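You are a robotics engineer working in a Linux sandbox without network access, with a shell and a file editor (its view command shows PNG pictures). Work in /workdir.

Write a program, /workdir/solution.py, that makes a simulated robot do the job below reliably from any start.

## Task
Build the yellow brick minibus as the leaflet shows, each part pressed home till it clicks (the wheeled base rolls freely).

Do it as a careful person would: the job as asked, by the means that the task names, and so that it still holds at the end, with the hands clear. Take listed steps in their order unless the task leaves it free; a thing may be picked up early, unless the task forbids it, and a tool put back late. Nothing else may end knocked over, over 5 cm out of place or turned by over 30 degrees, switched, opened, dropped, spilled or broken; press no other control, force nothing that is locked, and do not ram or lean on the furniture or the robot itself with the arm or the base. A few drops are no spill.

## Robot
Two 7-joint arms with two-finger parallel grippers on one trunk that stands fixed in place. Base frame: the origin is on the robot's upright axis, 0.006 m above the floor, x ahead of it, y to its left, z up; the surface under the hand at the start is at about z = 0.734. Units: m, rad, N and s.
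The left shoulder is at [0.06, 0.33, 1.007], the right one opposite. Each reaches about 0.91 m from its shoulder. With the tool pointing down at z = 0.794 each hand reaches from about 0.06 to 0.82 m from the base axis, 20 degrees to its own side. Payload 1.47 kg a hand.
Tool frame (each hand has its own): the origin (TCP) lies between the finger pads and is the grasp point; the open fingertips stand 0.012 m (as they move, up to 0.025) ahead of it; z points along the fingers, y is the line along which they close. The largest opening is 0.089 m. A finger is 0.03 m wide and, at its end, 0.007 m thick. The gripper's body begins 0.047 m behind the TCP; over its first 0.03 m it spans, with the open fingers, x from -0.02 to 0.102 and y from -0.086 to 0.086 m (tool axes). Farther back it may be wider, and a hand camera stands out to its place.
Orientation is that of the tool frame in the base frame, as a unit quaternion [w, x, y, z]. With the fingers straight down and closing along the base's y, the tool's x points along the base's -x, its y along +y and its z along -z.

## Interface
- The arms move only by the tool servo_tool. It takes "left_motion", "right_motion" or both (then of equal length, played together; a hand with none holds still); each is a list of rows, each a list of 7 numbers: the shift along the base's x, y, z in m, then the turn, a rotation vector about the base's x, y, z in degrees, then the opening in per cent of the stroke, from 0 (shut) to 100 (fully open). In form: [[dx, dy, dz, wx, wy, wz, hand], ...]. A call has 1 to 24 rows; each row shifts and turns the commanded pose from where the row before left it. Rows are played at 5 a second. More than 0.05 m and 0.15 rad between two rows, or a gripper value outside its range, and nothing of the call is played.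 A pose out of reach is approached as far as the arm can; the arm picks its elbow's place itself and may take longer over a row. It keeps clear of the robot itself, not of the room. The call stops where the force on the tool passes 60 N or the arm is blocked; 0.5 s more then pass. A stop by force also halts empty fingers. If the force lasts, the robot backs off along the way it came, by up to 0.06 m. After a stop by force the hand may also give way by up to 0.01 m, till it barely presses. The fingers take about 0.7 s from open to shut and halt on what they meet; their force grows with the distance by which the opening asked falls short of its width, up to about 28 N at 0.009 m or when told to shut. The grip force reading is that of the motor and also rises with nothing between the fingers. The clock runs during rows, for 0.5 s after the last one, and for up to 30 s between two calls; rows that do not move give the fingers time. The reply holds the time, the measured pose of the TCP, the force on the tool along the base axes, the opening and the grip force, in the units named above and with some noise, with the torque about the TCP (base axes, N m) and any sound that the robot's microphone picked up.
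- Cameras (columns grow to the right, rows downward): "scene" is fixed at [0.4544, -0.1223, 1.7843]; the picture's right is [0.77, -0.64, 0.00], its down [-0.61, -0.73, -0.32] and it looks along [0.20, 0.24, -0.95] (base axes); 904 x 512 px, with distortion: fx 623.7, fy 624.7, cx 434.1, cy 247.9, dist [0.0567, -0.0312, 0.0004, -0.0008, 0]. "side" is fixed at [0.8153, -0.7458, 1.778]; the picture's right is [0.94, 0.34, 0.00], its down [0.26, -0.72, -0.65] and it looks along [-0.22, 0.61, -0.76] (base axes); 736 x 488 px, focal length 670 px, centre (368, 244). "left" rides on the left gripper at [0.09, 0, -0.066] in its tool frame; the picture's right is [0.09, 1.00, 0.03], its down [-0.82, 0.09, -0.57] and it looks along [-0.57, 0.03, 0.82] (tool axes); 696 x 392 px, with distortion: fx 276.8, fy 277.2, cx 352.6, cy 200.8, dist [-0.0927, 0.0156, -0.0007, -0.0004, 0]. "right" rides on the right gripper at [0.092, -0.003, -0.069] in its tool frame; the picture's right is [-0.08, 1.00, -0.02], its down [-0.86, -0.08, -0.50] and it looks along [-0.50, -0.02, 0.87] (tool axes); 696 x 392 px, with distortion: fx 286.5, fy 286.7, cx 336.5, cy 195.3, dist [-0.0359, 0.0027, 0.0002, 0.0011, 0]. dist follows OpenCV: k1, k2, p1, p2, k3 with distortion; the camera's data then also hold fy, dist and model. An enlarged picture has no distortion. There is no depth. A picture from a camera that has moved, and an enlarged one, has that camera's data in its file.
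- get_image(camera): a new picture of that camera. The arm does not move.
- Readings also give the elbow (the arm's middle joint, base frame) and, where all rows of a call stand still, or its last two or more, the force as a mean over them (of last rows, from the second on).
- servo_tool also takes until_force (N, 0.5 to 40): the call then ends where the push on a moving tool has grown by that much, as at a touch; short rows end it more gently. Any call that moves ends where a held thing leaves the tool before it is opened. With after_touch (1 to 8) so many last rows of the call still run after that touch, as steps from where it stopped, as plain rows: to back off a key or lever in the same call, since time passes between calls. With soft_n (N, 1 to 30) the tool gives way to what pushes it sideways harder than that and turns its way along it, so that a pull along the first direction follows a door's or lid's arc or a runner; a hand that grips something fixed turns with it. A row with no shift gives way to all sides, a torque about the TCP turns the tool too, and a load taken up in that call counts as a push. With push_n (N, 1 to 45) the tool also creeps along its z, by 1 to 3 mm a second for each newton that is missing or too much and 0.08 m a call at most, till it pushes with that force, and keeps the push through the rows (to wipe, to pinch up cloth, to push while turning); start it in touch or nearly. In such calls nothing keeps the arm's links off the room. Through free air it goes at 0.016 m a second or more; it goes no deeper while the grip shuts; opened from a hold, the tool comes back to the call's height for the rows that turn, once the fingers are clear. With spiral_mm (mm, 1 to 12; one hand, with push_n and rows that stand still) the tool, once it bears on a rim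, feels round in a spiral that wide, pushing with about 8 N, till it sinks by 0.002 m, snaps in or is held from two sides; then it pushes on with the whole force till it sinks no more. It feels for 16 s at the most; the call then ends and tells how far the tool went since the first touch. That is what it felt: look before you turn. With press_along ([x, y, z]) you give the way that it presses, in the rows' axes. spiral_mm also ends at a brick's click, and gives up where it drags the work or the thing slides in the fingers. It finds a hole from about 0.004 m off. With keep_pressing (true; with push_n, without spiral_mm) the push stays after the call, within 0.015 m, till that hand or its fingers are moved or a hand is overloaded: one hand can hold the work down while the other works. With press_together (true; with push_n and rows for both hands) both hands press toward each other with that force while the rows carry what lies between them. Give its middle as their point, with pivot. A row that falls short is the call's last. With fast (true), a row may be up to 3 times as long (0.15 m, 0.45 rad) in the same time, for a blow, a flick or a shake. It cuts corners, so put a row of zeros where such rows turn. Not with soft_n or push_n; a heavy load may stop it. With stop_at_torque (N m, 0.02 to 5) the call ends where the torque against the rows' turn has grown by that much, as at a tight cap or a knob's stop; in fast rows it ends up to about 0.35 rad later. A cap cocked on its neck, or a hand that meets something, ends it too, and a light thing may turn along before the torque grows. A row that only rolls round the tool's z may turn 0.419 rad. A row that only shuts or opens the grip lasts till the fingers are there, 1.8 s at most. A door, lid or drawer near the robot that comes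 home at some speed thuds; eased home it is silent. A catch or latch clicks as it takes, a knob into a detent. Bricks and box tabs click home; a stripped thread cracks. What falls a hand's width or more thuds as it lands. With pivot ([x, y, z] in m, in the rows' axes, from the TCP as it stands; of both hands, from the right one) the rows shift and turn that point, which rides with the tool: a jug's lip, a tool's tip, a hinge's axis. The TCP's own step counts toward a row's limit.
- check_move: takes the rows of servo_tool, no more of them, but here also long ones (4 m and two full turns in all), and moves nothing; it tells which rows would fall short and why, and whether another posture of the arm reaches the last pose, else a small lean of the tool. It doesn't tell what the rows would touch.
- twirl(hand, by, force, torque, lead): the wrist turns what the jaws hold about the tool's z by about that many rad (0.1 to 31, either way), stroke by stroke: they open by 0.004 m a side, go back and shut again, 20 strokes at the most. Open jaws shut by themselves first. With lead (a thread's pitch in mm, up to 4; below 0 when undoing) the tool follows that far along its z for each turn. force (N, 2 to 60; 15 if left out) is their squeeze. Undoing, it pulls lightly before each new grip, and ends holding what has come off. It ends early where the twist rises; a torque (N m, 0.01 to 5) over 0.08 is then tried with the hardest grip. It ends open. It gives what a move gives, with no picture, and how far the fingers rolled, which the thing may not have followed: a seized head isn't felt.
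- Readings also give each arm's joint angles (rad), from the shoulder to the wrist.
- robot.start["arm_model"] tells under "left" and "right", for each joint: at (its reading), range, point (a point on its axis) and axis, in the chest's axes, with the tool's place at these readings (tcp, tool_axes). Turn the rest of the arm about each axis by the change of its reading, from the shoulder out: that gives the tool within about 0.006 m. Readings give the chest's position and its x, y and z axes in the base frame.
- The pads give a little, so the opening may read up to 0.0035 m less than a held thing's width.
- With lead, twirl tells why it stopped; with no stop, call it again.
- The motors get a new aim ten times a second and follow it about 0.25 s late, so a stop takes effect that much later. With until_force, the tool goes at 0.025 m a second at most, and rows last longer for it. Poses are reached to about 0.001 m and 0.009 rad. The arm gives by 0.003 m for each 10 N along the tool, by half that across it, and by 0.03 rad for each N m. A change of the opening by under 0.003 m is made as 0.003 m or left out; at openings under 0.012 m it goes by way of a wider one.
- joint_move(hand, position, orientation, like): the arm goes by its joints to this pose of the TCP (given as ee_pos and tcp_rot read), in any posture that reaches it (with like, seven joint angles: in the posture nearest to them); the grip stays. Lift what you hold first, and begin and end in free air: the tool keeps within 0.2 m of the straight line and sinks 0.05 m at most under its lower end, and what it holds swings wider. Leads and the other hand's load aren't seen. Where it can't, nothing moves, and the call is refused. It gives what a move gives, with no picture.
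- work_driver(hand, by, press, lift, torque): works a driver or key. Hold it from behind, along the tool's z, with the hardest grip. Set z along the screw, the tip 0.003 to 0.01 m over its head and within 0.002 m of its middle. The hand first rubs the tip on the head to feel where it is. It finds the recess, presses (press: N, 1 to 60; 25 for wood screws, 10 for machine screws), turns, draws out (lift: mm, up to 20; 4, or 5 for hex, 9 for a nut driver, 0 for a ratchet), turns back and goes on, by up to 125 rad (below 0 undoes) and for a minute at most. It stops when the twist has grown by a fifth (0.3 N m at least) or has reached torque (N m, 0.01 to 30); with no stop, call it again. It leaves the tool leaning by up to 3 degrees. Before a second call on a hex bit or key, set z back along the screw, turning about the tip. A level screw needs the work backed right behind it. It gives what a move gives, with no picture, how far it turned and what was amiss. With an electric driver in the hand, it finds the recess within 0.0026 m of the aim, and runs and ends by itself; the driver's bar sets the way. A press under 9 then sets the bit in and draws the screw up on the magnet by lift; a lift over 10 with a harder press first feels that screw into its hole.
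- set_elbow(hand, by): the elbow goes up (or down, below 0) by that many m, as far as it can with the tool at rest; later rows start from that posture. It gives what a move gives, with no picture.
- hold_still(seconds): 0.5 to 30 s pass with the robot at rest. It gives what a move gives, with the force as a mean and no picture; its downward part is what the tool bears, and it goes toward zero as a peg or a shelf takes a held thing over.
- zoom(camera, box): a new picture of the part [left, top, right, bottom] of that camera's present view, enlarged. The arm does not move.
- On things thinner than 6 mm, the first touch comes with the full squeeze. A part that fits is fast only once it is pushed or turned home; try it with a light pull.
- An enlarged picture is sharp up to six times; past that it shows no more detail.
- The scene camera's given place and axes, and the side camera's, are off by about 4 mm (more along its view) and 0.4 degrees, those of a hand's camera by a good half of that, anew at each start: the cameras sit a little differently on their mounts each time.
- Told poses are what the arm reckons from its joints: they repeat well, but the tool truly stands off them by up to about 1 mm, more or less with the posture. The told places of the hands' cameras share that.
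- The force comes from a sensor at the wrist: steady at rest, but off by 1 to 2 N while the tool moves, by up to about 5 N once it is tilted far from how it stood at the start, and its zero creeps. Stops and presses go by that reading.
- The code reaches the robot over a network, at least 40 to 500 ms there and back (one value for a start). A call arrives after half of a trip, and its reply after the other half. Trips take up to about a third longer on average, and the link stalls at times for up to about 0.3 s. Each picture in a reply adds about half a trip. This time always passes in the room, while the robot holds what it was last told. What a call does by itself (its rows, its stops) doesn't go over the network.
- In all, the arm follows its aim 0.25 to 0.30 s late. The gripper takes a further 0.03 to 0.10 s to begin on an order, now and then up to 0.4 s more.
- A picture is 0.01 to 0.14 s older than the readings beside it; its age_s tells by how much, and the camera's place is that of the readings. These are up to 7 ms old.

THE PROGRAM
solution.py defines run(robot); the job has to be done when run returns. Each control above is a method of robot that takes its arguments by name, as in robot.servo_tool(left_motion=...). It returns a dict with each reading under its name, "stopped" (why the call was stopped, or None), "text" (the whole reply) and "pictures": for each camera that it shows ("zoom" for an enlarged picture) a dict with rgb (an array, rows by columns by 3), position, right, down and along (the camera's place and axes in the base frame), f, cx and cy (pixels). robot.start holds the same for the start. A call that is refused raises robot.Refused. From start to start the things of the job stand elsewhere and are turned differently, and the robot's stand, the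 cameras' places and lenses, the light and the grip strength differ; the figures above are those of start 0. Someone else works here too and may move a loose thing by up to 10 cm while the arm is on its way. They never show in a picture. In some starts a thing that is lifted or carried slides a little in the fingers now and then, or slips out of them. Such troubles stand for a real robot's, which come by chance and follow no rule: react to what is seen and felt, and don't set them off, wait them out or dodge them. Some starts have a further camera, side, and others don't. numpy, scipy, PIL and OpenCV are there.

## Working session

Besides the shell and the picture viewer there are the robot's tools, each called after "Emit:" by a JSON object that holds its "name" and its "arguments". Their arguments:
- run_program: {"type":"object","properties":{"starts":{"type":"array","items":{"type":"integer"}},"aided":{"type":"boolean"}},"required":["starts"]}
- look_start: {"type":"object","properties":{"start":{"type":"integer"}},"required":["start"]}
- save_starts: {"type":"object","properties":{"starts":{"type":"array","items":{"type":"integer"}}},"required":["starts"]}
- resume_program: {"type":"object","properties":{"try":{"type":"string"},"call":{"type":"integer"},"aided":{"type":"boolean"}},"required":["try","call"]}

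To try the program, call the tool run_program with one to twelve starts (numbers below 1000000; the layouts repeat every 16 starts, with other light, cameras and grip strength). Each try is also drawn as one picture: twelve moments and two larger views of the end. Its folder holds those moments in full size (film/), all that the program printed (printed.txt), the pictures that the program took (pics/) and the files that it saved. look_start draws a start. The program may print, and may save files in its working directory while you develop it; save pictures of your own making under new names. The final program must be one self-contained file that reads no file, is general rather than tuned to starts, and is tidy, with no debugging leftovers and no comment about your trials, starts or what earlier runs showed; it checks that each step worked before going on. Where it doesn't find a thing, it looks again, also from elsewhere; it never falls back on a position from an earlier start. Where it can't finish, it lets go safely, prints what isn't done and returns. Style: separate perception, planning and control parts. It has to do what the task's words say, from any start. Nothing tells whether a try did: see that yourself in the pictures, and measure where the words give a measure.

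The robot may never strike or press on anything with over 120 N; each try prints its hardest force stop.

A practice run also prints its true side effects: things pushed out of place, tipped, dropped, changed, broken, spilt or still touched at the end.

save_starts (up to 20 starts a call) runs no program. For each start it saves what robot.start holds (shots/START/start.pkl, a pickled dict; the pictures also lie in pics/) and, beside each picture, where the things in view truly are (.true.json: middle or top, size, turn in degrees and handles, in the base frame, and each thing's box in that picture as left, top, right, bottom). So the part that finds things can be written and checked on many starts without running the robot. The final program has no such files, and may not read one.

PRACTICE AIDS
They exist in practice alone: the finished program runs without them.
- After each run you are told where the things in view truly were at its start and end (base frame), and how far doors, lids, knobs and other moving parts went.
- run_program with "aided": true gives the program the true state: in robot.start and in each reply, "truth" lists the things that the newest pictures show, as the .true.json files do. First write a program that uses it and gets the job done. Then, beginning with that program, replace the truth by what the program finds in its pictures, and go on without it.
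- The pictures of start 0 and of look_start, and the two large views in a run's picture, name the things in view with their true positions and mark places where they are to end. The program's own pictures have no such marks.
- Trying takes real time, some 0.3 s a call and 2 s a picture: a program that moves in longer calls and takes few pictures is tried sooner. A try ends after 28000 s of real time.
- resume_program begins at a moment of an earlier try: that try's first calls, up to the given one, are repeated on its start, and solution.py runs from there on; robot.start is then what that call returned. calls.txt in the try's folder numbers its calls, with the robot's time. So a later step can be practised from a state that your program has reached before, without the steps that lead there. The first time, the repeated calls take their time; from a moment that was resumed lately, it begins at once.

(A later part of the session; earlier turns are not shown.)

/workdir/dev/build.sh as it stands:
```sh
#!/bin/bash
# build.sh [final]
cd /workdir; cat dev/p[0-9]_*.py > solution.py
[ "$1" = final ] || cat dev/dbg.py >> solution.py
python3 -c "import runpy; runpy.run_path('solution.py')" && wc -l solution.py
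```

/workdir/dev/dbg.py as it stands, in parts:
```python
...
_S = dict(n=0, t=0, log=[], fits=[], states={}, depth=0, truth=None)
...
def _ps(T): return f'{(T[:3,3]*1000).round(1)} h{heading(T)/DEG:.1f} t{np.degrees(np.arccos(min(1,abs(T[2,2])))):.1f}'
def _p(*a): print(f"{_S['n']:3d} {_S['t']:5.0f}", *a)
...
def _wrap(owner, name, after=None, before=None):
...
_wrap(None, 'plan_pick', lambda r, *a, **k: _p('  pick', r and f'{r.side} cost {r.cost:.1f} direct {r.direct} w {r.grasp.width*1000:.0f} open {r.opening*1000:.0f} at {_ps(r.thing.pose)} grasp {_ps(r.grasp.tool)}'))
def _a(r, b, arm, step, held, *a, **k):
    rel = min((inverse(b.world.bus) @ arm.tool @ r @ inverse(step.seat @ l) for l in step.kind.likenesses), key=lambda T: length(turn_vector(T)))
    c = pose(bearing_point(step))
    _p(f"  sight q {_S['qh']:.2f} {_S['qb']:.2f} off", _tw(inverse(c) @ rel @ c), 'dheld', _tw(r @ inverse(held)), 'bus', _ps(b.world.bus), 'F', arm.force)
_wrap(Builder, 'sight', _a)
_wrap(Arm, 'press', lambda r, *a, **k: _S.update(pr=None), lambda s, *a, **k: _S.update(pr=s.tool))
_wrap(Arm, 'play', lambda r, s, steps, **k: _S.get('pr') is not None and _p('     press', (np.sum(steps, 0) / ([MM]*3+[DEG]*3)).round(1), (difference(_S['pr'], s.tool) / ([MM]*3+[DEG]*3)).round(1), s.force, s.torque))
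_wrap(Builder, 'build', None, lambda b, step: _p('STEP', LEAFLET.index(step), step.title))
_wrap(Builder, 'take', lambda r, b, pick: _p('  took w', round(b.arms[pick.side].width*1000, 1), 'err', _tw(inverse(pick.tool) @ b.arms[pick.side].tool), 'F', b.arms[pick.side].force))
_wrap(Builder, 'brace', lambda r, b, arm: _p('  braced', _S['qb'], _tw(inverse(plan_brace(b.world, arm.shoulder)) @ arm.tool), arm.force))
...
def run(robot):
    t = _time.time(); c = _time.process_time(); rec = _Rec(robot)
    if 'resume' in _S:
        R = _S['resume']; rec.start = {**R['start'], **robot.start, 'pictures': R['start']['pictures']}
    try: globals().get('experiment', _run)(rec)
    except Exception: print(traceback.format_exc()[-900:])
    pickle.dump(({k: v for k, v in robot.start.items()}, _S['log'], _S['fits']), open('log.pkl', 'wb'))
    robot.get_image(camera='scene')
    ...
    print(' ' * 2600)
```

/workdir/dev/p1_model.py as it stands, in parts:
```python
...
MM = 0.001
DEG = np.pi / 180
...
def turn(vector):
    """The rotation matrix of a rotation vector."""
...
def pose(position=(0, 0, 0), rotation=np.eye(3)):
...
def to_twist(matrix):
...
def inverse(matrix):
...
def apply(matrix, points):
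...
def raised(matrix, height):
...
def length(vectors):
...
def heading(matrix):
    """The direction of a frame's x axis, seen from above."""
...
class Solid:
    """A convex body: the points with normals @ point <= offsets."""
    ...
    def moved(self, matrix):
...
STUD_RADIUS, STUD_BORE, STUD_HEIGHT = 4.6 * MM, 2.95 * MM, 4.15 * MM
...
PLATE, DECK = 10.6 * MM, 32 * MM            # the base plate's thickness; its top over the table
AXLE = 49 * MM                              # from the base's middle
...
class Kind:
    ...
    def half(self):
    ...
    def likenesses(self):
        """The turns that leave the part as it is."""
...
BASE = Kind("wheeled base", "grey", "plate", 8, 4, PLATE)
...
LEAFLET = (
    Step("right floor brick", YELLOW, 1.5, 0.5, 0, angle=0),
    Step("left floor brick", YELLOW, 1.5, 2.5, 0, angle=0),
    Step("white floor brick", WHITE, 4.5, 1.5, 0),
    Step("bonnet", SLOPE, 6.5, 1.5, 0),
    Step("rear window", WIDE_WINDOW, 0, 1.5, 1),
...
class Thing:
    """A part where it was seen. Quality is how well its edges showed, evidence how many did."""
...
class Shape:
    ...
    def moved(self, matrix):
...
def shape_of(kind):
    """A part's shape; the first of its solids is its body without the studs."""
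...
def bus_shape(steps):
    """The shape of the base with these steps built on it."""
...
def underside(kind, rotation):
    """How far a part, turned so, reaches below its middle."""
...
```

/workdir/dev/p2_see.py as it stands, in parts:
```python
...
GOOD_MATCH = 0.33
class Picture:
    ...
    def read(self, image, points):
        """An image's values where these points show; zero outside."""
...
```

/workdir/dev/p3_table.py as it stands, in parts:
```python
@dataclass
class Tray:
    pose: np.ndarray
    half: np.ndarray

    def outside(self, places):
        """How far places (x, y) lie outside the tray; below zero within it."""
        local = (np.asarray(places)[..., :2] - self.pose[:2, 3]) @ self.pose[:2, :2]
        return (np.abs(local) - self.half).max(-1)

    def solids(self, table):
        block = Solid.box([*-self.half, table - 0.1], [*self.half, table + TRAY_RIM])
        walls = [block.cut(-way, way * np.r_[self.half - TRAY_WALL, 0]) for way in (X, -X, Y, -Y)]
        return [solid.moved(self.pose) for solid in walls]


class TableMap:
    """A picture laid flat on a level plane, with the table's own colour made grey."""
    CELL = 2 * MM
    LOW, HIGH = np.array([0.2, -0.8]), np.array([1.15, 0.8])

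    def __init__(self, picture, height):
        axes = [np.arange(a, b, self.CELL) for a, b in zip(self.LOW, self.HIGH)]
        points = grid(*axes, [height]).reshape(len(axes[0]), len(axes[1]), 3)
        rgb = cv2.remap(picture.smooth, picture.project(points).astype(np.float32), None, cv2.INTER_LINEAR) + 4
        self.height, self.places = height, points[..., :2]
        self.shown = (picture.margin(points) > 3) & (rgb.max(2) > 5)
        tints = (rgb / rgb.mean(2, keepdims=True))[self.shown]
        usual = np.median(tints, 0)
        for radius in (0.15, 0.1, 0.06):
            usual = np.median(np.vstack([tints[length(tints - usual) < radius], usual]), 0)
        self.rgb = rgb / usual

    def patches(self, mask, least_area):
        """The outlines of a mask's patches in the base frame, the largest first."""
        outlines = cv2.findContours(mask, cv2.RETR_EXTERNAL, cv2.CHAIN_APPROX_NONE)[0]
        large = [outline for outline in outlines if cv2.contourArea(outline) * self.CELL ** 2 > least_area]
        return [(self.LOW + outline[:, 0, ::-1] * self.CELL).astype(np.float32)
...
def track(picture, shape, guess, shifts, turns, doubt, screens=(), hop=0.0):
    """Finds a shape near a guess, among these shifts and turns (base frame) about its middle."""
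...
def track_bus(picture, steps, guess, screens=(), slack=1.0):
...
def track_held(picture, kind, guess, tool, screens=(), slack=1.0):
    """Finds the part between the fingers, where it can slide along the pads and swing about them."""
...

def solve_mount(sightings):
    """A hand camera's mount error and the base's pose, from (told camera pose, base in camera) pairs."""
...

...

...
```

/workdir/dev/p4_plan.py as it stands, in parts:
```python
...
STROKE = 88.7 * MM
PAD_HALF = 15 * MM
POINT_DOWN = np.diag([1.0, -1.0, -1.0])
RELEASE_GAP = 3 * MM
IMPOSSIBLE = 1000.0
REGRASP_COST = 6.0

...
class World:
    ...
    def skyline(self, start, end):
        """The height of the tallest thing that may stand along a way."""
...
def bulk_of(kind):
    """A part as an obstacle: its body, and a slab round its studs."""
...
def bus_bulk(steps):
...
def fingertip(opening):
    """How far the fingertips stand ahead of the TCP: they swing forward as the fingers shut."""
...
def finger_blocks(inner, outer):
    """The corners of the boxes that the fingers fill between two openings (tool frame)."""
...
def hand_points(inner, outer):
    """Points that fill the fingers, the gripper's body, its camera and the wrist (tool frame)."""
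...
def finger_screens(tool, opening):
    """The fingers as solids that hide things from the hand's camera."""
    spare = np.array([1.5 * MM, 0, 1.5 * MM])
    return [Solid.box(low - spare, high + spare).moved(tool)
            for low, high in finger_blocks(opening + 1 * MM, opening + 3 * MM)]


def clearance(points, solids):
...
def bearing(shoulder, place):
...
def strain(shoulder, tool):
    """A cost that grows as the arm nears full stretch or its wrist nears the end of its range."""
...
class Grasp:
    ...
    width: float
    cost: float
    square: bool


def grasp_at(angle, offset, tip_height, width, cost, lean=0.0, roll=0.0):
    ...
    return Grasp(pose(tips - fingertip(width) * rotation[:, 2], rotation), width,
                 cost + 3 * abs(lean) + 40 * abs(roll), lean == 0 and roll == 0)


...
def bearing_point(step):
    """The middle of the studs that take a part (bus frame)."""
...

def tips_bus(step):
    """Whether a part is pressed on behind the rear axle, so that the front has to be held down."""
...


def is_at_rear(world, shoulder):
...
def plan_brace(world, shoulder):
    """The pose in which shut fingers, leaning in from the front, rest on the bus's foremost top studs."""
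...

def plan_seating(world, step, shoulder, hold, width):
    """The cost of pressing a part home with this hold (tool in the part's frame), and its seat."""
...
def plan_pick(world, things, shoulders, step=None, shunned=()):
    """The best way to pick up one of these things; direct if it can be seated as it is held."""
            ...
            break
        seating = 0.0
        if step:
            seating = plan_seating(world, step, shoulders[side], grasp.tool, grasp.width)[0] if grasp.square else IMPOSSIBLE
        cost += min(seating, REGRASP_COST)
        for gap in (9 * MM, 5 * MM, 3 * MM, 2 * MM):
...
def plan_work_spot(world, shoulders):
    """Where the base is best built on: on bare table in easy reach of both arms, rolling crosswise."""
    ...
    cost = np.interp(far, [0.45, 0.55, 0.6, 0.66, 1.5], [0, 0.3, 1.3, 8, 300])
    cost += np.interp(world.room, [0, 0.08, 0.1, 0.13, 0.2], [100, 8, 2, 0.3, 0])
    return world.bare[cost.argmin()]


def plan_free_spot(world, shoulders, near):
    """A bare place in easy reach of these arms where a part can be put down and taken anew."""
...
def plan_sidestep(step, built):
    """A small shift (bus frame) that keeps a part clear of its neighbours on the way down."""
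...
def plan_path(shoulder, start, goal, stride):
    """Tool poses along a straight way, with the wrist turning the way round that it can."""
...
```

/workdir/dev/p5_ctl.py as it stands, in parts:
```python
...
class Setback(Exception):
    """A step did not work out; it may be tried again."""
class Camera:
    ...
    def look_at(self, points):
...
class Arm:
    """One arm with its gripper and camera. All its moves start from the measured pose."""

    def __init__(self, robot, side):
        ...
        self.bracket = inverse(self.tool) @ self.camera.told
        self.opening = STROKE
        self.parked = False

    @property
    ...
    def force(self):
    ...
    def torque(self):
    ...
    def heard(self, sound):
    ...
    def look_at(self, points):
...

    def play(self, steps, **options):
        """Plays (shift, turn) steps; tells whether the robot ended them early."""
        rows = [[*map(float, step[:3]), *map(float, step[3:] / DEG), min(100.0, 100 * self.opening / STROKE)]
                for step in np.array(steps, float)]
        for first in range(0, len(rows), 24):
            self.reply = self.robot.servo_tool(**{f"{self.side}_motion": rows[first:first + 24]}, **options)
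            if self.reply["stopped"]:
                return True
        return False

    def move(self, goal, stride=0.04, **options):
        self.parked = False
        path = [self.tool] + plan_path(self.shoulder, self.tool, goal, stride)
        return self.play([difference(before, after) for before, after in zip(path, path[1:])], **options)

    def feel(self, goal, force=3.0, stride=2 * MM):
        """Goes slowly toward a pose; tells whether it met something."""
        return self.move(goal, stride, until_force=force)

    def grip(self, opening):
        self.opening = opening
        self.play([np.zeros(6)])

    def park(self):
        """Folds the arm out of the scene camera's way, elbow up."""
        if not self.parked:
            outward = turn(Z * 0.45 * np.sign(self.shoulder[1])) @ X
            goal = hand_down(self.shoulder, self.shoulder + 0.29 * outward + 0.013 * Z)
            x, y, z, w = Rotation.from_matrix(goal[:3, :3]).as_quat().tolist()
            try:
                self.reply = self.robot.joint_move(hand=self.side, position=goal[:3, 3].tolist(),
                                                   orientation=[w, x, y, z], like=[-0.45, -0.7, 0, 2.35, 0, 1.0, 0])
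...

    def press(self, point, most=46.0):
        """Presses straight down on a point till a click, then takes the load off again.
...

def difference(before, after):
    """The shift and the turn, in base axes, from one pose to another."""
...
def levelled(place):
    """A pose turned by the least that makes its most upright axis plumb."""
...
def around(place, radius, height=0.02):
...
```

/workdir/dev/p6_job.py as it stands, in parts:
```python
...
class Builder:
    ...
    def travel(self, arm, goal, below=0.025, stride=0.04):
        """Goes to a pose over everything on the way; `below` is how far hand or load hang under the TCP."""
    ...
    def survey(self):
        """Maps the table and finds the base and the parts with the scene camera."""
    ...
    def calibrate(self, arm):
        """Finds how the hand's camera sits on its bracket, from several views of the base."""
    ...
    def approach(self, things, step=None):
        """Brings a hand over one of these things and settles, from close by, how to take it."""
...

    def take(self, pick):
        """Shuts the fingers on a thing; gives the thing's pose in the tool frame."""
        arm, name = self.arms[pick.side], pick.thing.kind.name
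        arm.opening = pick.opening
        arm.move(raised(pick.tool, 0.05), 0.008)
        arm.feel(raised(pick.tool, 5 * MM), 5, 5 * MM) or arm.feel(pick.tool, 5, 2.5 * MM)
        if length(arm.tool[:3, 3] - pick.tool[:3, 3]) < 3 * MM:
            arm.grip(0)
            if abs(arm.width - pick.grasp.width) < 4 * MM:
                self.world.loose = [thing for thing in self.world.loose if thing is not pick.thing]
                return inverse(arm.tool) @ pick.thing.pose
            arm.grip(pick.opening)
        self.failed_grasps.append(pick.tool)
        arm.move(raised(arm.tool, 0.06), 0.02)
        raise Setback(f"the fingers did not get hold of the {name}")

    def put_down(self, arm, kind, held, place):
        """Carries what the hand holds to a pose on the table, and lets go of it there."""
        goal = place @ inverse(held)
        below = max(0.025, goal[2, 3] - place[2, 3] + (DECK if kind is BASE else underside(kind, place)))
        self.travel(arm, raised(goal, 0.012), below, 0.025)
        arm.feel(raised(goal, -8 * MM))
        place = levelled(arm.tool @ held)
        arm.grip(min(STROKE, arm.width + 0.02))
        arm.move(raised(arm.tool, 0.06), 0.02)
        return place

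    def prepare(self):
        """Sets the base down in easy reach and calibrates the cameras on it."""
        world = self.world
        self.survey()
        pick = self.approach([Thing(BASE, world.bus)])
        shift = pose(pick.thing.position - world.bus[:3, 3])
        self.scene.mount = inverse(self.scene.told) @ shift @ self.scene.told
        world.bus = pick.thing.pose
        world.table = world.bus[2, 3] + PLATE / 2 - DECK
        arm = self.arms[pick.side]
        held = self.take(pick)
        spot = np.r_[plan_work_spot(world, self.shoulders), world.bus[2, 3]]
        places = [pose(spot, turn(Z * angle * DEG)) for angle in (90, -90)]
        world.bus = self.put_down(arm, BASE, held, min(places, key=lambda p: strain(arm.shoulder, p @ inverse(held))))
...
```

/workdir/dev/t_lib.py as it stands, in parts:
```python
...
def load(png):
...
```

```bash
cd /workdir && python3 - <<'E'
def sub(f,a,b):
    s=open(f).read(); assert s.count(a)==1,(f,a,s.count(a)); open(f,'w').write(s.replace(a,b))
def between(f,a,b,new):
    s=open(f).read(); i=s.index(a); j=s.index(b,i) if b else len(s); open(f,'w').write(s[:i]+new+s[j:])
open('/workdir/dev/ed.py','w').write('''def _f(f): return f if '/' in f else __import__('glob').glob(f'/workdir/dev/{f}*.py')[0]
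def sub(f,a,b):
    f=_f(f); s=open(f).read(); assert s.count(a)==1,(f,a,s.count(a)); open(f,'w').write(s.replace(a,b))
def between(f,a,b,new):
    f=_f(f); s=open(f).read(); assert s.count(a)==1,(f,a,s.count(a)); i=s.index(a); j=s.index(b,i+1) if b else len(s); open(f,'w').write(s[:i]+new+s[j:])
''')
P='/workdir/dev/p4_plan.py'; C='/workdir/dev/p5_ctl.py'; J='/workdir/dev/p6_job.py'
sub(P,'''hide things from the hand's camera."""''','''hide things from the hand's camera, and the edges that sink into the pads."""''')
sub(P,"finger_blocks(opening + 1 * MM, opening + 3 * MM)","finger_blocks(opening - 2 * MM, opening + 3 * MM)")
sub(P,"REGRASP_COST = 6.0","REGRASP_COST = 8.0")
between(P,"def plan_seating","@dataclass\nclass Pick",'''@dataclass
class Seating:
    """A way to set a held part on; centred if the hand can press it home as it holds it."""
    cost: float
    seat: np.ndarray
    centred: bool


def plan_seating(world, step, shoulder, hold, width):
    """The best way to set a part on with this hold (the tool in the part's frame)."""
    options = []
    along = apply(inverse(hold), shape_of(step.kind).points)[:, 0]
    pinch = np.clip([along.min(), along.max()], -PAD_HALF, PAD_HALF)
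    for likeness in step.kind.likenesses:
        seat = step.seat @ likeness
        tool = seat @ hold
        margin = clearance(apply(tool, hand_points(width, width + 2 * RELEASE_GAP)), bus_bulk(world.built))
        lever = length((apply(tool, [pinch.mean(), 0, fingertip(width) - 6 * MM]) - bearing_point(step))[:2])
        cost = (np.interp(margin / MM, [0, 0.8, 2], [IMPOSSIBLE, 5, 0]) + np.interp(lever / MM, [2, 6, 14, 25], [0, 3, 4, 9])
                + np.interp(np.ptp(pinch) / MM, [8, 15], [10, 0]) + strain(shoulder, world.bus @ tool)
                + np.interp(-tool[2, 2], np.cos(np.array([45, 28, 5]) * DEG), [12, 2, 0]))
        if tips_bus(step) and (tool[0, 0] > -0.5 or tool[0, 2] < -0.2 or not is_at_rear(world, shoulder)):
            cost += IMPOSSIBLE
        options.append(Seating(cost, seat, lever < 5 * MM and tool[2, 2] < -0.98))
    return min(options, key=lambda option: option.cost)


def plan_thumb(world, step, shoulder):
    """The pose in which shut fingers stand on the studs of a part that is home."""
    studs = apply(step.seat, np.c_[step.kind.studs, np.full(len(step.kind.studs), step.kind.half[2])])
    top = np.clip(bearing_point(step), studs.min(0), studs.max(0)) + (STUD_HEIGHT + fingertip(0)) * Z
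    angles = [180] if tips_bus(step) else [0, 90, 180, 270]
    return min((world.bus @ pose(top, turn(Z * angle * DEG) @ POINT_DOWN) for angle in angles),
               key=lambda tool: strain(shoulder, tool))


''')
sub(P,"""        seating = 0.0
        if step:
            seating = plan_seating(world, step, shoulders[side], grasp.tool, grasp.width)[0] if grasp.square else IMPOSSIBLE
""","""        seating = plan_seating(world, step, shoulders[side], grasp.tool, grasp.width).cost if step else 0.0
""")
sub(P,"    cost: float\n    square: bool\n","    cost: float\n")
sub(P,"""width,
                 cost + 3 * abs(lean) + 40 * abs(roll), lean == 0 and roll == 0)""","""width, cost + 3 * abs(lean) + 40 * abs(roll))""")
sub(P,"[100, 8, 2, 0.3, 0])\n","[100, 8, 2, 0.3, 0])\n    cost += np.interp(world.bare[:, 0], [0.3, 0.45], [1.5, 0])\n")

sub(C,"        self.opening = STROKE\n        self.parked = False\n","        self.aim = self.tool\n        self.opening = STROKE\n        self.load = None\n        self.parked = False\n")
sub(C,'''    """One arm with its gripper and camera. All its moves start from the measured pose."""''','''    """One arm with its gripper and camera. Its load is what it holds, placed in the tool frame."""''')
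between(C,"    def play(self","    def feel",'''    def play(self, steps, **options):
        """Plays (shift, turn) steps; tells whether the robot ended them early."""
        rows = []
        for step in np.array(steps, float):
            rows.append([*step[:3].tolist(), *(step[3:] / DEG).tolist(), float(min(100, 100 * self.opening / STROKE))])
            self.aim = pose(self.aim[:3, 3] + step[:3], turn(step[3:]) @ self.aim[:3, :3])
        for first in range(0, len(rows), 24):
            self.reply = self.robot.servo_tool(**{f"{self.side}_motion": rows[first:first + 24]}, **options)
            if self.load and self.width < 0.01:
                name, self.load = self.load.kind.name, None
                raise Setback(f"the {name} slipped out of the fingers")
            if self.reply["stopped"]:
                self.aim = self.tool
                return True
        return False

    def shift(self, *ways):
        self.play([np.r_[way, 0, 0, 0] for way in ways])

    def move(self, goal, stride=0.04, **options):
        self.parked = False
        path = [self.tool] + plan_path(self.shoulder, self.tool, goal, stride)
        stopped = self.play([difference(before, after) for before, after in zip(path, path[1:])], **options)
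        self.aim = self.tool
        return stopped

    def relax(self):
        """Takes the load off the arm where it stands."""
        self.play([difference(self.aim, self.tool) / 3] * 3)

''')
between(C,"    def park(self","        if not self.parked",'''    def let_go(self, gap):
        """Opens the fingers by this much on each side and draws them up."""
        self.load = None
        self.grip(min(STROKE, self.width + 2 * gap))
        self.move(raised(self.tool, 0.055), 0.015)

    def park(self):
        """Folds the arm out of the scene camera's way, elbow up."""
''')
between(C,"    def press(self","def difference",'''    def press(self, point, most):
        """Presses straight down on a point till a click or this force, then takes the load off again.

        The arm bends under the load, so each stroke also steers against drift, side force and
        torque. Tells whether it clicked.
        """
        start, clicked = self.tool, False
        lever = point - start[:3, 3]
        for _ in range(20):
            missing = most - self.force[2]
            if clicked or missing < 1.5 or start[2, 3] - self.tool[2, 3] > STUD_HEIGHT + 2 * MM:
                break
            twist = self.torque - np.cross(lever, self.force)
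            step = difference(self.tool, start) + np.r_[0.6 * MM * self.force, 0.015 * twist]
            step = np.clip(step, *np.outer([-1, 1], [3 * MM] * 3 + [1 * DEG] * 3))
            step[2] = -np.clip(0.45 * MM * missing, 1.5 * MM, 4 * MM)
            self.play([step])
            clicked = self.heard("click")
        self.relax()
        return clicked or self.heard("click")


''')

between(J,"    def take(self, pick)",None,'''    def take(self, pick):
        """Shuts the fingers on a thing; gives the arm that holds it."""
        arm = self.arms[pick.side]
        arm.opening = pick.opening
        arm.move(raised(pick.tool, 0.05), 0.008)
        arm.feel(raised(pick.tool, 5 * MM), 5, 5 * MM) or arm.feel(pick.tool, 5, 2.5 * MM)
        if length(arm.tool[:3, 3] - pick.tool[:3, 3]) < 3 * MM:
            arm.grip(0)
            if abs(arm.width - pick.grasp.width) < 4 * MM:
                self.world.loose = [thing for thing in self.world.loose if thing is not pick.thing]
                arm.load = Thing(pick.thing.kind, inverse(arm.tool) @ pick.thing.pose)
                return arm
            arm.grip(pick.opening)
        self.failed_grasps.append(pick.tool)
        arm.move(raised(arm.tool, 0.06), 0.02)
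        raise Setback(f"the fingers did not get hold of the {pick.thing.kind.name}")

    def carry(self, arm, place):
        """Brings the hand's load to a pose."""
        goal = place @ inverse(arm.load.pose)
        self.travel(arm, goal, max(0.025, goal[2, 3] - place[2, 3] + underside(arm.load.kind, place)), 0.03)

    def put_down(self, arm, place):
        """Carries the hand's load to a pose on the table and lets go of it; gives where it stands."""
        self.carry(arm, raised(place, 0.02))
        arm.feel(raised(place, -0.012) @ inverse(arm.load.pose))
        place = levelled(arm.tool @ arm.load.pose)
        arm.let_go(0.01)
        return place

    def set_aside(self, arm, takers):
        """Puts the part in the hand down where these arms can take it anew."""
        world, kind, part = self.world, arm.load.kind, levelled(arm.tool @ arm.load.pose)
        spot = plan_free_spot(world, [taker.shoulder for taker in takers], part[:3, 3])
        swing = turn(Z * (bearing(arm.shoulder, spot) - heading(arm.tool)))
        thing = Thing(kind, self.put_down(arm, pose([*spot, world.table + underside(kind, part)], swing @ part[:3, :3])))
        world.loose.append(thing)
        return thing

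    def prepare(self):
        """Sets the base down in easy reach and calibrates the cameras on it."""
        world = self.world
        self.survey()
        pick = self.approach([Thing(BASE, world.bus)])
        shift = pose(pick.thing.position - world.bus[:3, 3])
        self.scene.mount = inverse(self.scene.told) @ shift @ self.scene.told
        world.bus = pick.thing.pose
        world.table = world.bus[2, 3] + PLATE / 2 - DECK
        arm = self.take(pick)
        spot = np.r_[plan_work_spot(world, self.shoulders), world.bus[2, 3]]
        places = [pose(spot, turn(Z * angle * DEG)) for angle in (90, -90)]
        world.bus = self.put_down(arm, min(places, key=lambda p: strain(arm.shoulder, p @ inverse(arm.load.pose))))
        for each in sorted(self.arms.values(), key=lambda each: each is not arm):
            self.calibrate(each)
        self.survey()
        first = next(step for step in LEAFLET if tips_bus(step))
        pick = plan_pick(world, [thing for thing in world.loose if thing.kind is first.kind], self.shoulders)
        if not is_at_rear(world, self.shoulders[pick.side]):
            world.bus = world.bus @ BASE.likenesses[1]

    def brace(self, arm):
        """Holds the front of the bus down with shut fingers."""
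        world = self.world
        self.busy = set(self.arms.values())
        arm.opening = 0
        self.travel(arm, raised(plan_brace(world, arm.shoulder), 0.025))
        picture = arm.look_at(apply(world.bus, 1.1 * bus_shape(world.built).points))
        bus, quality = track_bus(picture, world.built, world.bus, arm.screens)
        if quality < GOOD_MATCH:
            raise Setback("the bus is not where it was")
        world.bus = levelled(bus)
        goal = plan_brace(world, arm.shoulder)
        arm.move(raised(goal, 8 * MM), 0.01)
        if not arm.feel(raised(goal, -6 * MM)) or abs(arm.tool[2, 3] - goal[2, 3]) > 5 * MM:
            raise Setback("the fingers did not come to rest on the bus")
        arm.shift(*[-2.5 * MM * Z] * 2)

    def sight(self, arm, step, slack):
        """Measures the held part and the bus in one picture."""
        world, tool = self.world, arm.tool
        guess, seat = tool @ arm.load.pose, world.bus @ step.seat
        points = shape_of(step.kind).points
        picture = arm.look_at(np.vstack([apply(guess, 1.3 * points), apply(seat, 1.3 * points),
                                         around(seat[:3, 3] - step.kind.half[2] * Z, 0.03 + 0.03 * slack, 0.005)]))
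        part, quality = track_held(picture, step.kind, guess, tool, arm.screens, slack)
        if quality < 0.5 and slack < 2:
            return self.sight(arm, step, 2.0)
        if quality < GOOD_MATCH:
            raise Setback(f"the {step.kind.name} does not show in the hand")
        arm.load.pose = inverse(tool) @ part
        screens = arm.screens + [solid.moved(part) for solid in bulk_of(step.kind)]
        bus, quality = track_bus(picture, world.built, world.bus, screens, slack)
        if quality < 0.45 and slack < 2:
            return self.sight(arm, step, 2.0)
        if quality < GOOD_MATCH:
            raise Setback("the bus is not where it was")
        world.bus = bus

    def engage(self, arm, step, seat):
        """Sets the held part on its studs so that they enter it.

        Where it stays on top of them, it is rubbed across under a light load. Along the bus that
        would only roll the base, so it is lifted and aimed anew.
        """
        world = self.world
        free_side = Y * (-1 if plan_sidestep(step, world.built)[1] < 0 else 1)

        def goal(shift):
            return world.bus @ pose(shift) @ seat @ inverse(arm.load.pose)

        def offset():
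            self.sight(arm, step, 0.3)
            return seat_offset(step, world.bus, arm.tool @ arm.load.pose)

        for nudge in np.array([0, 0, 0, 0.4, -0.4, 0, 0.8, -0.8, 0.4, -0.4]) * MM:
            arm.move(goal(nudge * X + (STUD_HEIGHT + 3 * MM) * Z))
            self.sight(arm, step, 0.3)
            arm.feel(goal(nudge * X), 4, 1.5 * MM)
            first = offset()
            if first[2] < STUD_HEIGHT - 0.55 * MM and length(first[:2]) < 0.45 * MM:
                return
            across = 1.2 * MM * world.bus[:3, :3] @ free_side
            arm.shift(*[-1.75 * MM * Z] * 2, *[-across] * 3, *[across] * 6)
            second = offset()
            arm.relax()
            if length(second[:2]) < 0.8 * MM and second[2] < STUD_HEIGHT - 0.2 * MM:
                return
        raise Setback(f"the {step.kind.name} does not find its studs")

    def set_on(self, arm, step):
        """Sets the held part on its studs and, if the hold allows, presses it; tells whether it clicked."""
        world = self.world

        def seating():
            return plan_seating(world, step, arm.shoulder, inverse(arm.load.pose), round(arm.width, 3))

        seat, sidestep = seating().seat, plan_sidestep(step, world.built)
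        foot = (world.bus @ seat)[2, 3] - step.kind.half[2]
        clear = max(0.0, world.skyline(world.bus[:3, 3], world.bus[:3, 3]) - foot) + 0.015
        self.carry(arm, world.bus @ pose(sidestep + clear * Z) @ seat)
        self.sight(arm, step, 1.0)
        if seating().cost > 2 * REGRASP_COST:
            raise Setback(f"the {step.kind.name} has slid in the fingers")
        if arm.feel(world.bus @ pose(sidestep + (STUD_HEIGHT + 5 * MM) * Z) @ seat @ inverse(arm.load.pose), 4, 5 * MM):
            raise Setback(f"the {step.kind.name} met something on its way down")
        self.engage(arm, step, seat)
        clicked = arm.press(apply(world.bus, np.minimum(bearing_point(step), [AXLE - 4 * MM, 1, 1])),
                            30 if seating().centred else 8)
        arm.let_go(RELEASE_GAP)
        return clicked

    def inspect(self, arm, step):
        """How high a part stands over its seat; None where it is not on its studs."""
        world = self.world
        arm.grip(STROKE)
        picture = arm.look_at(apply(world.bus, 1.1 * bus_shape(world.built + (step,)).points))
        bus, quality = track_bus(picture, world.built, world.bus,
                                 arm.screens + [solid.moved(world.bus @ step.seat) for solid in bulk_of(step.kind)])
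        if quality < GOOD_MATCH:
            raise Setback("the bus is not where it was")
        world.bus = bus
        part, quality = track_seated(picture, step, world.built, bus, arm.screens)
        offset = seat_offset(step, bus, part)
        return offset[2] if quality > GOOD_MATCH and length(offset[:2]) < 2 * MM and length(offset[3:]) < 6 * DEG else None

    def press_home(self, arm, step):
        """Presses a part that stands on its studs home with the shut fingers."""
        goal = plan_thumb(self.world, step, arm.shoulder)
        arm.opening = 0
        self.travel(arm, raised(goal, 0.02))
        arm.grip(0)
        if not arm.feel(raised(goal, -3 * MM), 3, 3 * MM):
            raise Setback(f"the fingers missed the {step.kind.name}")
        arm.press(apply(arm.tool, fingertip(0) * Z), 50)
        arm.move(raised(arm.tool, 0.04), 0.015)

    def fetch(self, step):
        """Takes a part for this step so that it can be set on; gives the arm that holds it."""
        world = self.world
        things = [thing for thing in world.loose if thing.kind is step.kind]
        if not things:
            raise Setback(f"no {step.kind.name} is to be seen")
        for _ in range(3):
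            pick = self.approach(things, step)
            arm = self.take(pick)
            if pick.direct:
                return arm
            hand_over = tips_bus(step) and not is_at_rear(world, arm.shoulder)
            things = [self.set_aside(arm, self.arms.values() if hand_over else [arm])]
        raise Setback(f"no good hold of the {step.kind.name}")

    def free_hands(self):
        """Takes both hands off the bus, and puts down what they hold."""
        for arm in self.busy:
            if not arm.load and arm.opening == 0:
                arm.move(raised(arm.tool, 0.04), 0.01)
                self.park(arm)
        self.busy = set()
        for arm in self.arms.values():
            if arm.load:
                self.set_aside(arm, [arm])

    def build(self, step):
        arm = self.fetch(step)
        if tips_bus(step):
            self.brace(*[other for other in self.arms.values() if other is not arm])
        pressed = self.set_on(arm, step)
        for _ in range(3):
            gap = self.inspect(arm, step)
            if gap is None:
                raise Setback(f"the {step.kind.name} is not on its studs")
            if pressed and gap < 1.2 * MM:
                self.world.built += (step,)
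                return self.free_hands()
            self.press_home(arm, step)
            pressed = True
        raise Setback(f"the {step.kind.name} does not go home")


def run(robot):
    builder = Builder(robot)
    builder.prepare()
    setbacks = 0
    while len(builder.world.built) < len(LEAFLET) and setbacks < 4:
        try:
            builder.build(LEAFLET[len(builder.world.built)])
        except Setback:
            setbacks += 1
            builder.free_hands()
            builder.survey()
    for arm in builder.arms.values():
        builder.park(arm)
''')
sub(P,"def tips_bus",'''def seat_offset(step, bus, part):
    """How far a part is shifted and turned from its seat, where it bears on the studs (bus frame)."""
    point = pose(bearing_point(step))
    return min((to_twist(inverse(bus @ point) @ part @ inverse(step.seat @ likeness) @ point)
                for likeness in step.kind.likenesses), key=lambda twist: length(twist[3:]))


def tips_bus''')
sub('/workdir/dev/p3_table.py',"def solve_mount",'''def track_seated(picture, step, others, bus, screens=()):
    """Finds a part on its seat or a little above it."""
    screens = [*screens, *[shape_of(other.kind).solids[0].moved(bus @ other.seat) for other in others]]
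    shifts = np.outer(np.arange(0, 5, 0.7) * MM, Z)
    return track(picture, shape_of(step.kind), bus @ step.seat, shifts, np.zeros((1, 3)),
                 [2 * MM] * 3 + [2 * DEG] * 3, screens)


def solve_mount''')
D='/workdir/dev/dbg.py'
between(D,"def _a(r, b, arm, step, held","_wrap(Arm, 'press'",'''def _o(v): return f'{(v[:3]*1000).round(2)}{(v[3:]/DEG).round(1)}'
def _a(r, b, arm, step, *a, **k):
    _p(f"  sight q {_S['qh']:.2f} {_S['qb']:.2f} off", _o(seat_offset(step, b.world.bus, arm.tool @ arm.load.pose)), 'dheld', _o(difference(_S['held'], arm.load.pose)), 'bus', _ps(b.world.bus), 'F', arm.force)
_wrap(Builder, 'sight', _a, lambda b, arm, *a: _S.update(held=arm.load.pose))
_wrap(None, 'track_seated', lambda r, p, step, o, bus, *a: (_S['fits'].append((p.n, p.pose, [(step.kind.name, *r)])), _p(f"  SEATED q {r[1]:.2f} {_S['qb']:.2f}", _o(seat_offset(step, bus, r[0])), 'bus', _ps(bus))))
''')
between(D,"_wrap(Builder, 'build'","_wrap(Builder, 'take'",'''def _snap(b):
    w = b.world
    _S['states'][_S['n']] = dict(table=w.table, bus=w.bus, built=len(w.built), loose=[(t.kind.name, t.pose) for t in w.loose], trays=[(t.pose, t.half) for t in w.trays],
        leaflet=[(s.normals, s.offsets) for s in w.leaflet], bare=w.bare, room=w.room, scene=b.scene.mount, arms={k: (a.camera.mount, a.opening, a.parked, a.bracket, {x: y for x, y in a.reply.items() if x != 'pictures'}) for k, a in b.arms.items()})
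def _restore(b):
    s = _S['resume']['state']; w = b.world; K = {st.kind.name: st.kind for st in LEAFLET}
    w.table, w.bus, w.built, w.bare, w.room, b.scene.mount = s['table'], s['bus'], LEAFLET[:s['built']], s['bare'], s['room'], s['scene']
    w.loose = [Thing(K[n], p) for n, p in s['loose']]; w.trays = [Tray(*t) for t in s['trays']]; w.leaflet = [Solid(*t) for t in s['leaflet']]
    for k, a in b.arms.items(): a.camera.mount, a.opening, a.parked, a.bracket, a.reply = s['arms'][k]; a.aim = a.tool
_prep = Builder.prepare
Builder.prepare = lambda b: _restore(b) if _S.get('resume', {}).get('state') else _prep(b)
_wrap(Builder, 'build', None, lambda b, step: (_snap(b), _p('STEP', LEAFLET.index(step), step.title)))
''')
sub(D,"_S['log'], _S['fits'])","_S['log'], _S['fits'], _S['states'])")
sub(D,"lambda s, *a, **k: _S.update(pr=s.tool))","lambda s, point, most: (_S.update(pr=s.tool), _p('  PRESS', most)))")
E
bash dev/build.sh
```

```text
1664 solution.py
```

Emit:
{"name": "run_program", "arguments": {"starts": [20,21,22,24]}}

```text
start 20: the program ran to its end; ended at 465 s after 306 calls; force stops 0; side effects: none; picture: runs/020_start20/film.png
truly, at the start (base frame, m): dark grey wheeled base middle [0.631, 0.089, 0.761], turned -11.0 degrees; yellow two-by-four brick middle [0.633, 0.468, 0.758], turned -63.0 degrees; yellow two-by-four brick middle [0.732, -0.26, 0.758], turned 156.0 degrees; white two-by-four brick middle [0.7, -0.084, 0.758], turned 124.0 degrees; yellow two-by-four sloped brick middle [0.664, 0.285, 0.758], turned -144.0 degrees; blue one-by-four window frame middle [0.719, 0.454, 0.768], turned -73.0 degrees; blue one-by-two window frame middle [0.703, 0.337, 0.768], turned -97.0 degrees; blue one-by-two window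 frame middle [0.643, -0.211, 0.768], turned 132.0 degrees; blue one-by-four window frame middle [0.631, 0.38, 0.768], turned 93.0 degrees; yellow two-by-four brick middle [0.567, 0.355, 0.758], turned 110.0 degrees; white two-by-four brick middle [0.561, 0.443, 0.758], turned 115.0 degrees; yellow two-by-four brick middle [0.778, -0.137, 0.758], turned 135.0 degrees; orange round brick middle [0.665, -0.152, 0.758], turned -132.0 degrees; toy wheel middle [0.591, 0.138, 0.757], turned to 0.0 degrees (shut 0.0, open 360.0); left brick tray middle [0.678, 0.376, 0.751], turned -81.0 degrees; toy wheel middle [0.576, 0.059, 0.757], turned to 0.0 degrees (shut 0.0, open 360.0)
truly, at the end (base frame, m): dark grey wheeled base middle [0.497, 0.038, 0.761], turned -90.0 degrees; yellow two-by-four brick middle [0.633, 0.468, 0.758], turned -63.0 degrees; yellow two-by-four brick middle [0.481, 0.07, 0.786], turned -90.0 degrees; white two-by-four brick middle [0.7, -0.084, 0.758], turned 124.0 degrees; yellow two-by-four sloped brick middle [0.497, -0.01, 0.786], turned -90.0 degrees; blue one-by-four window frame middle [0.719, 0.454, 0.768], turned -73.0 degrees; blue one-by-two window frame middle [0.473, 0.054, 0.815], turned 90.0 degrees; blue one-by-two window frame middle [0.561, -0.154, 0.758], turned 18.0 degrees; blue one-by-four window frame middle [0.497, 0.094, 0.815], turned 180.0 degrees; yellow two-by-four brick middle [0.567, 0.355, 0.758], turned 110.0 degrees; white two-by-four brick middle [0.497, 0.022, 0.786], turned 0.0 degrees; yellow two-by-four brick middle [0.513, 0.07, 0.786], turned 90.0 degrees; orange round brick middle [0.665, -0.152, 0.758], turned -132.0 degrees
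truly, parts that move: toy wheel turns from 0 (shut) to 360 (open) degrees: 0 at the start, 0 to 0 on the way, 0 at the end; toy wheel turns from 0 (shut) to 360 (open) degrees: 0 at the start, 0 to 0 on the way, 0 at the end; toy wheel turns from 0 (shut) to 360 (open) degrees: 0 at the start, 0 to 0 on the way, 0 at the end; toy wheel turns from 0 (shut) to 360 (open) degrees: 0 at the start, 0 to 0 on the way, 0 at the end; toy wheel turns from 0 (shut) to 360 (open) degrees: 0.1 at the start, 0.1 to 0.1 on the way, 0.1 at the end; toy wheel turns from 0 (shut) to 360 (open) degrees: 0.4 at the start, 0.4 to 0.4 on the way, 0.4 at the end; toy wheel turns from 0 (shut) to 360 (open) degrees: 0.4 at the start, 0.4 to 0.4 on the way, 0.4 at the end; toy wheel turns from 0 (shut) to 360 (open) degrees: 0 at the start, 0 to 0 on the way, 0 at the end

start 21: the program ran to its end; ended at 467 s after 369 calls; force stops 0; side effects: none; picture: runs/020_start21/film.png
truly, at the start (base frame, m): dark grey wheeled base middle [0.536, 0.135, 0.768], turned 14.0 degrees; yellow two-by-four brick middle [0.711, 0.486, 0.765], turned -151.0 degrees; yellow two-by-four brick middle [0.645, -0.188, 0.765], turned -134.0 degrees; white two-by-four brick middle [0.688, -0.036, 0.765], turned 120.0 degrees; yellow two-by-four sloped brick middle [0.569, 0.53, 0.765], turned -82.0 degrees; blue one-by-four window frame middle [0.628, 0.435, 0.775], turned -157.0 degrees; blue one-by-two window frame middle [0.587, 0.293, 0.775], turned -116.0 degrees; blue one-by-two window frame middle [0.55, -0.248, 0.775], turned -160.0 degrees; blue one-by-four window frame middle [0.567, 0.393, 0.775], turned 79.0 degrees; yellow two-by-four brick middle [0.588, -0.293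, 0.765], turned 10.0 degrees; white two-by-four brick middle [0.666, 0.386, 0.765], turned -129.0 degrees; yellow two-by-four brick middle [0.534, 0.335, 0.765], turned 111.0 degrees; orange round brick middle [0.535, -0.147, 0.765], turned 62.0 degrees; toy wheel middle [0.479, 0.162, 0.764], turned to 0.0 degrees (shut 0.0, open 360.0); toy wheel middle [0.498, 0.084, 0.764], turned to 0.0 degrees (shut 0.0, open 360.0); toy wheel middle [0.574, 0.185, 0.764], turned to 0.0 degrees (shut 0.0, open 360.0)
truly, at the end (base frame, m): dark grey wheeled base middle [0.426, 0.159, 0.768], turned -92.0 degrees; yellow two-by-four brick middle [0.711, 0.486, 0.765], turned -151.0 degrees; yellow two-by-four brick middle [0.411, 0.191, 0.793], turned -92.0 degrees; white two-by-four brick middle [0.688, -0.036, 0.765], turned 120.0 degrees; yellow two-by-four sloped brick middle [0.425, 0.111, 0.793], turned -92.0 degrees; blue one-by-four window frame middle [0.628, 0.435, 0.775], turned -157.0 degrees; blue one-by-two window frame middle [0.404, 0.175, 0.823], turned 89.0 degrees; blue one-by-two window frame middle [0.384, -0.078, 0.771], turned -142.0 degrees; blue one-by-four window frame middle [0.427, 0.215, 0.822], turned 178.0 degrees; yellow two-by-four brick middle [0.588, -0.293, 0.765], turned 10.0 degrees; white two-by-four brick middle [0.425, 0.143, 0.793], turned 178.0 degrees; yellow two-by-four brick middle [0.443, 0.19, 0.793], turned 88.0 degrees; orange round brick middle [0.535, -0.147, 0.765], turned 62.0 degrees; toy wheel middle [0.387, 0.209, 0.764], turned to -268.6 degrees (shut 0.0, open 360.0); crayons middle [0.444, -0.706, 0.759], turned -3.0 degrees; toy wheel middle [0.467, 0.206, 0.764], turned to -274.2 degrees (shut 0.0, open 360.0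)
truly, parts that move: toy wheel turns from 0 (shut) to 360 (open) degrees: 0 at the start, 0 to 0 on the way, 0 at the end; toy wheel turns from 0 (shut) to 360 (open) degrees: 0 at the start, -1.4 to 0 on the way, -1.4 at the end; toy wheel turns from 0 (shut) to 360 (open) degrees: 0 at the start, 0 to 0 on the way, 0 at the end; toy wheel turns from 0 (shut) to 360 (open) degrees: 0 at the start, 0 to 0 on the way, 0 at the end; toy wheel turns from 0 (shut) to 360 (open) degrees: 0 at the start, -14.6 to 0 on the way, -14.6 at the end; toy wheel turns from 0 (shut) to 360 (open) degrees: 0.7 at the start, 0.7 to 0.7 on the way, 0.7 at the end; toy wheel turns from 0 (shut) to 360 (open) degrees: 1 at the start, 1 to 1 on the way, 1 at the end; toy wheel turns from 0 (shut) to 360 (open) degrees: -1.2 at the start, -1.2 to -1.2 on the way, -1.2 at the end

start 22: the program ran to its end; ended at 563 s after 361 calls; force stops 1, the hardest at 60 N; side effects: none; picture: runs/020_start22/film.png
truly, at the start (base frame, m): dark grey wheeled base middle [0.506, -0.044, 0.763], turned -12.0 degrees; yellow two-by-four brick middle [0.534, 0.325, 0.761], turned 49.0 degrees; yellow two-by-four brick middle [0.62, 0.37, 0.761], turned 27.0 degrees; white two-by-four brick middle [0.501, -0.217, 0.761], turned 81.0 degrees; yellow two-by-four sloped brick middle [0.635, -0.393, 0.761], turned -101.0 degrees; blue one-by-four window frame middle [0.591, -0.196, 0.77], turned -24.0 degrees; blue one-by-two window frame middle [0.557, -0.425, 0.77], turned 52.0 degrees; blue one-by-two window frame middle [0.498, 0.238, 0.77], turned 34.0 degrees; blue one-by-four window frame middle [0.574, -0.24, 0.77], turned -41.0 degrees; yellow two-by-four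 brick middle [0.502, -0.292, 0.761], turned -177.0 degrees; white two-by-four brick middle [0.617, 0.285, 0.761], turned 168.0 degrees; yellow two-by-four brick middle [0.624, -0.309, 0.761], turned 76.0 degrees; orange round brick middle [0.68, 0.337, 0.761], turned 101.0 degrees; toy wheel middle [0.466, 0.006, 0.759], turned to 0.0 degrees (shut 0.0, open 360.0); toy wheel middle [0.449, -0.073, 0.759], turned to 0.0 degrees (shut 0.0, open 360.0); toy wheel middle [0.545, -0.093, 0.759], turned to 0.0 degrees (shut 0.0, open 360.0)
truly, at the end (base frame, m): dark grey wheeled base middle [0.444, -0.076, 0.763], turned -91.0 degrees; yellow two-by-four brick middle [0.459, -0.108, 0.789], turned -91.0 degrees; yellow two-by-four brick middle [0.427, -0.108, 0.789], turned -91.0 degrees; white two-by-four brick middle [0.501, -0.217, 0.761], turned 81.0 degrees; yellow two-by-four sloped brick middle [0.445, -0.028, 0.789], turned 89.0 degrees; blue one-by-four window frame middle [0.591, -0.196, 0.77], turned -24.0 degrees; blue one-by-two window frame middle [0.468, -0.093, 0.818], turned 89.0 degrees; blue one-by-two window frame middle [0.292, -0.035, 0.766], turned -57.0 degrees; blue one-by-four window frame middle [0.442, -0.132, 0.818], turned 179.0 degrees; yellow two-by-four brick middle [0.502, -0.292, 0.761], turned -177.0 degrees; white two-by-four brick middle [0.444, -0.06, 0.789], turned -1.0 degrees; yellow two-by-four brick middle [0.624, -0.309, 0.761], turned 76.0 degrees; orange round brick middle [0.68, 0.337, 0.761], turned 101.0 degrees; left brick tray middle [0.593, -0.315, 0.753], turned -87.0 degrees; toy wheel middle [0.403, -0.124, 0.759], turned to 235.6 degrees (shut 0.0, open 360.0); right brick tray middle [0.613, 0.263, 0.753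], turned -91.0 degrees
truly, parts that move: toy wheel turns from 0 (shut) to 360 (open) degrees: 0 at the start, 0 to 0 on the way, 0 at the end; toy wheel turns from 0 (shut) to 360 (open) degrees: 0 at the start, 0 to 0 on the way, 0 at the end; toy wheel turns from 0 (shut) to 360 (open) degrees: 0 at the start, 0 to 0 on the way, 0 at the end; toy wheel turns from 0 (shut) to 360 (open) degrees: 0 at the start, 0 to 0 on the way, 0 at the end; toy wheel turns from 0 (shut) to 360 (open) degrees: -2.7 at the start, -2.7 to -2.7 on the way, -2.7 at the end; toy wheel turns from 0 (shut) to 360 (open) degrees: 0.9 at the start, 0.9 to 0.9 on the way, 0.9 at the end; toy wheel turns from 0 (shut) to 360 (open) degrees: -0.3 at the start, -0.3 to -0.3 on the way, -0.3 at the end; toy wheel turns from 0 (shut) to 360 (open) degrees: -3.2 at the start, -3.2 to -3.2 on the way, -3.2 at the end

start 24: the program ran to its end; ended at 580 s after 383 calls; force stops 0; side effects: none; picture: runs/020_start24/film.png
truly, at the start (base frame, m): dark grey wheeled base middle [0.685, 0.053, 0.754], turned 109.0 degrees; yellow two-by-four brick middle [0.741, -0.152, 0.752], turned -18.0 degrees; yellow two-by-four brick middle [0.715, -0.296, 0.752], turned 74.0 degrees; white two-by-four brick middle [0.618, -0.191, 0.752], turned 171.0 degrees; yellow two-by-four sloped brick middle [0.791, 0.291, 0.752], turned 22.0 degrees; blue one-by-four window frame middle [0.674, 0.459, 0.761], turned -85.0 degrees; blue one-by-two window frame middle [0.595, 0.296, 0.761], turned -120.0 degrees; blue one-by-two window frame middle [0.622, -0.327, 0.761], turned -24.0 degrees; blue one-by-four window frame middle [0.686, 0.251, 0.761], turned -126.0 degrees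; yellow two-by-four brick middle [0.768, 0.448, 0.752], turned 150.0 degrees; white two-by-four brick middle [0.693, 0.351, 0.752], turned 132.0 degrees; yellow two-by-four brick middle [0.638, 0.414, 0.752], turned -69.0 degrees; orange round brick middle [0.611, -0.277, 0.752], turned -177.0 degrees; toy wheel middle [0.631, 0.086, 0.75], turned to -0.0 degrees (shut 0.0, open 360.0)
truly, at the end (base frame, m): dark grey wheeled base middle [0.476, 0.046, 0.754], turned 63.0 degrees; yellow two-by-four brick middle [0.505, 0.067, 0.78], turned -117.0 degrees; yellow two-by-four brick middle [0.476, 0.082, 0.78], turned 63.0 degrees; white two-by-four brick middle [0.618, -0.191, 0.752], turned 171.0 degrees; yellow two-by-four sloped brick middle [0.454, 0.003, 0.78], turned -117.0 degrees; blue one-by-four window frame middle [0.674, 0.459, 0.761], turned -85.0 degrees; blue one-by-two window frame middle [0.448, 0.32, 0.757], turned 179.0 degrees; blue one-by-two window frame middle [0.489, -0.232, 0.757], turned 13.0 degrees; blue one-by-four window frame middle [0.501, 0.095, 0.809], turned -27.0 degrees; yellow two-by-four brick middle [0.768, 0.448, 0.752], turned 150.0 degrees; white two-by-four brick middle [0.469, 0.032, 0.78], turned -27.0 degrees; yellow two-by-four brick middle [0.638, 0.414, 0.752], turned -69.0 degrees; orange round brick middle [0.611, -0.277, 0.752], turned -177.0 degrees
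truly, parts that move: toy wheel turns from 0 (shut) to 360 (open) degrees: -0 at the start, -0 to 10.5 on the way, 7 at the end; toy wheel turns from 0 (shut) to 360 (open) degrees: -0 at the start, -0.8 to -0 on the way, -0.8 at the end; toy wheel turns from 0 (shut) to 360 (open) degrees: -0 at the start, -0 to 0.9 on the way, 0.9 at the end; toy wheel turns from 0 (shut) to 360 (open) degrees: -0 at the start, -0 to -0 on the way, -0 at the end; toy wheel turns from 0 (shut) to 360 (open) degrees: -0 at the start, -0 to -0 on the way, -0 at the end; toy wheel turns from 0 (shut) to 360 (open) degrees: 0.7 at the start, 0.7 to 0.7 on the way, 0.7 at the end; toy wheel turns from 0 (shut) to 360 (open) degrees: 1.3 at the start, 1.3 to 1.3 on the way, 1.3 at the end; toy wheel turns from 0 (shut) to 360 (open) degrees: -0.9 at the start, -0.9 to -0.9 on the way, -0.9 at the end
```

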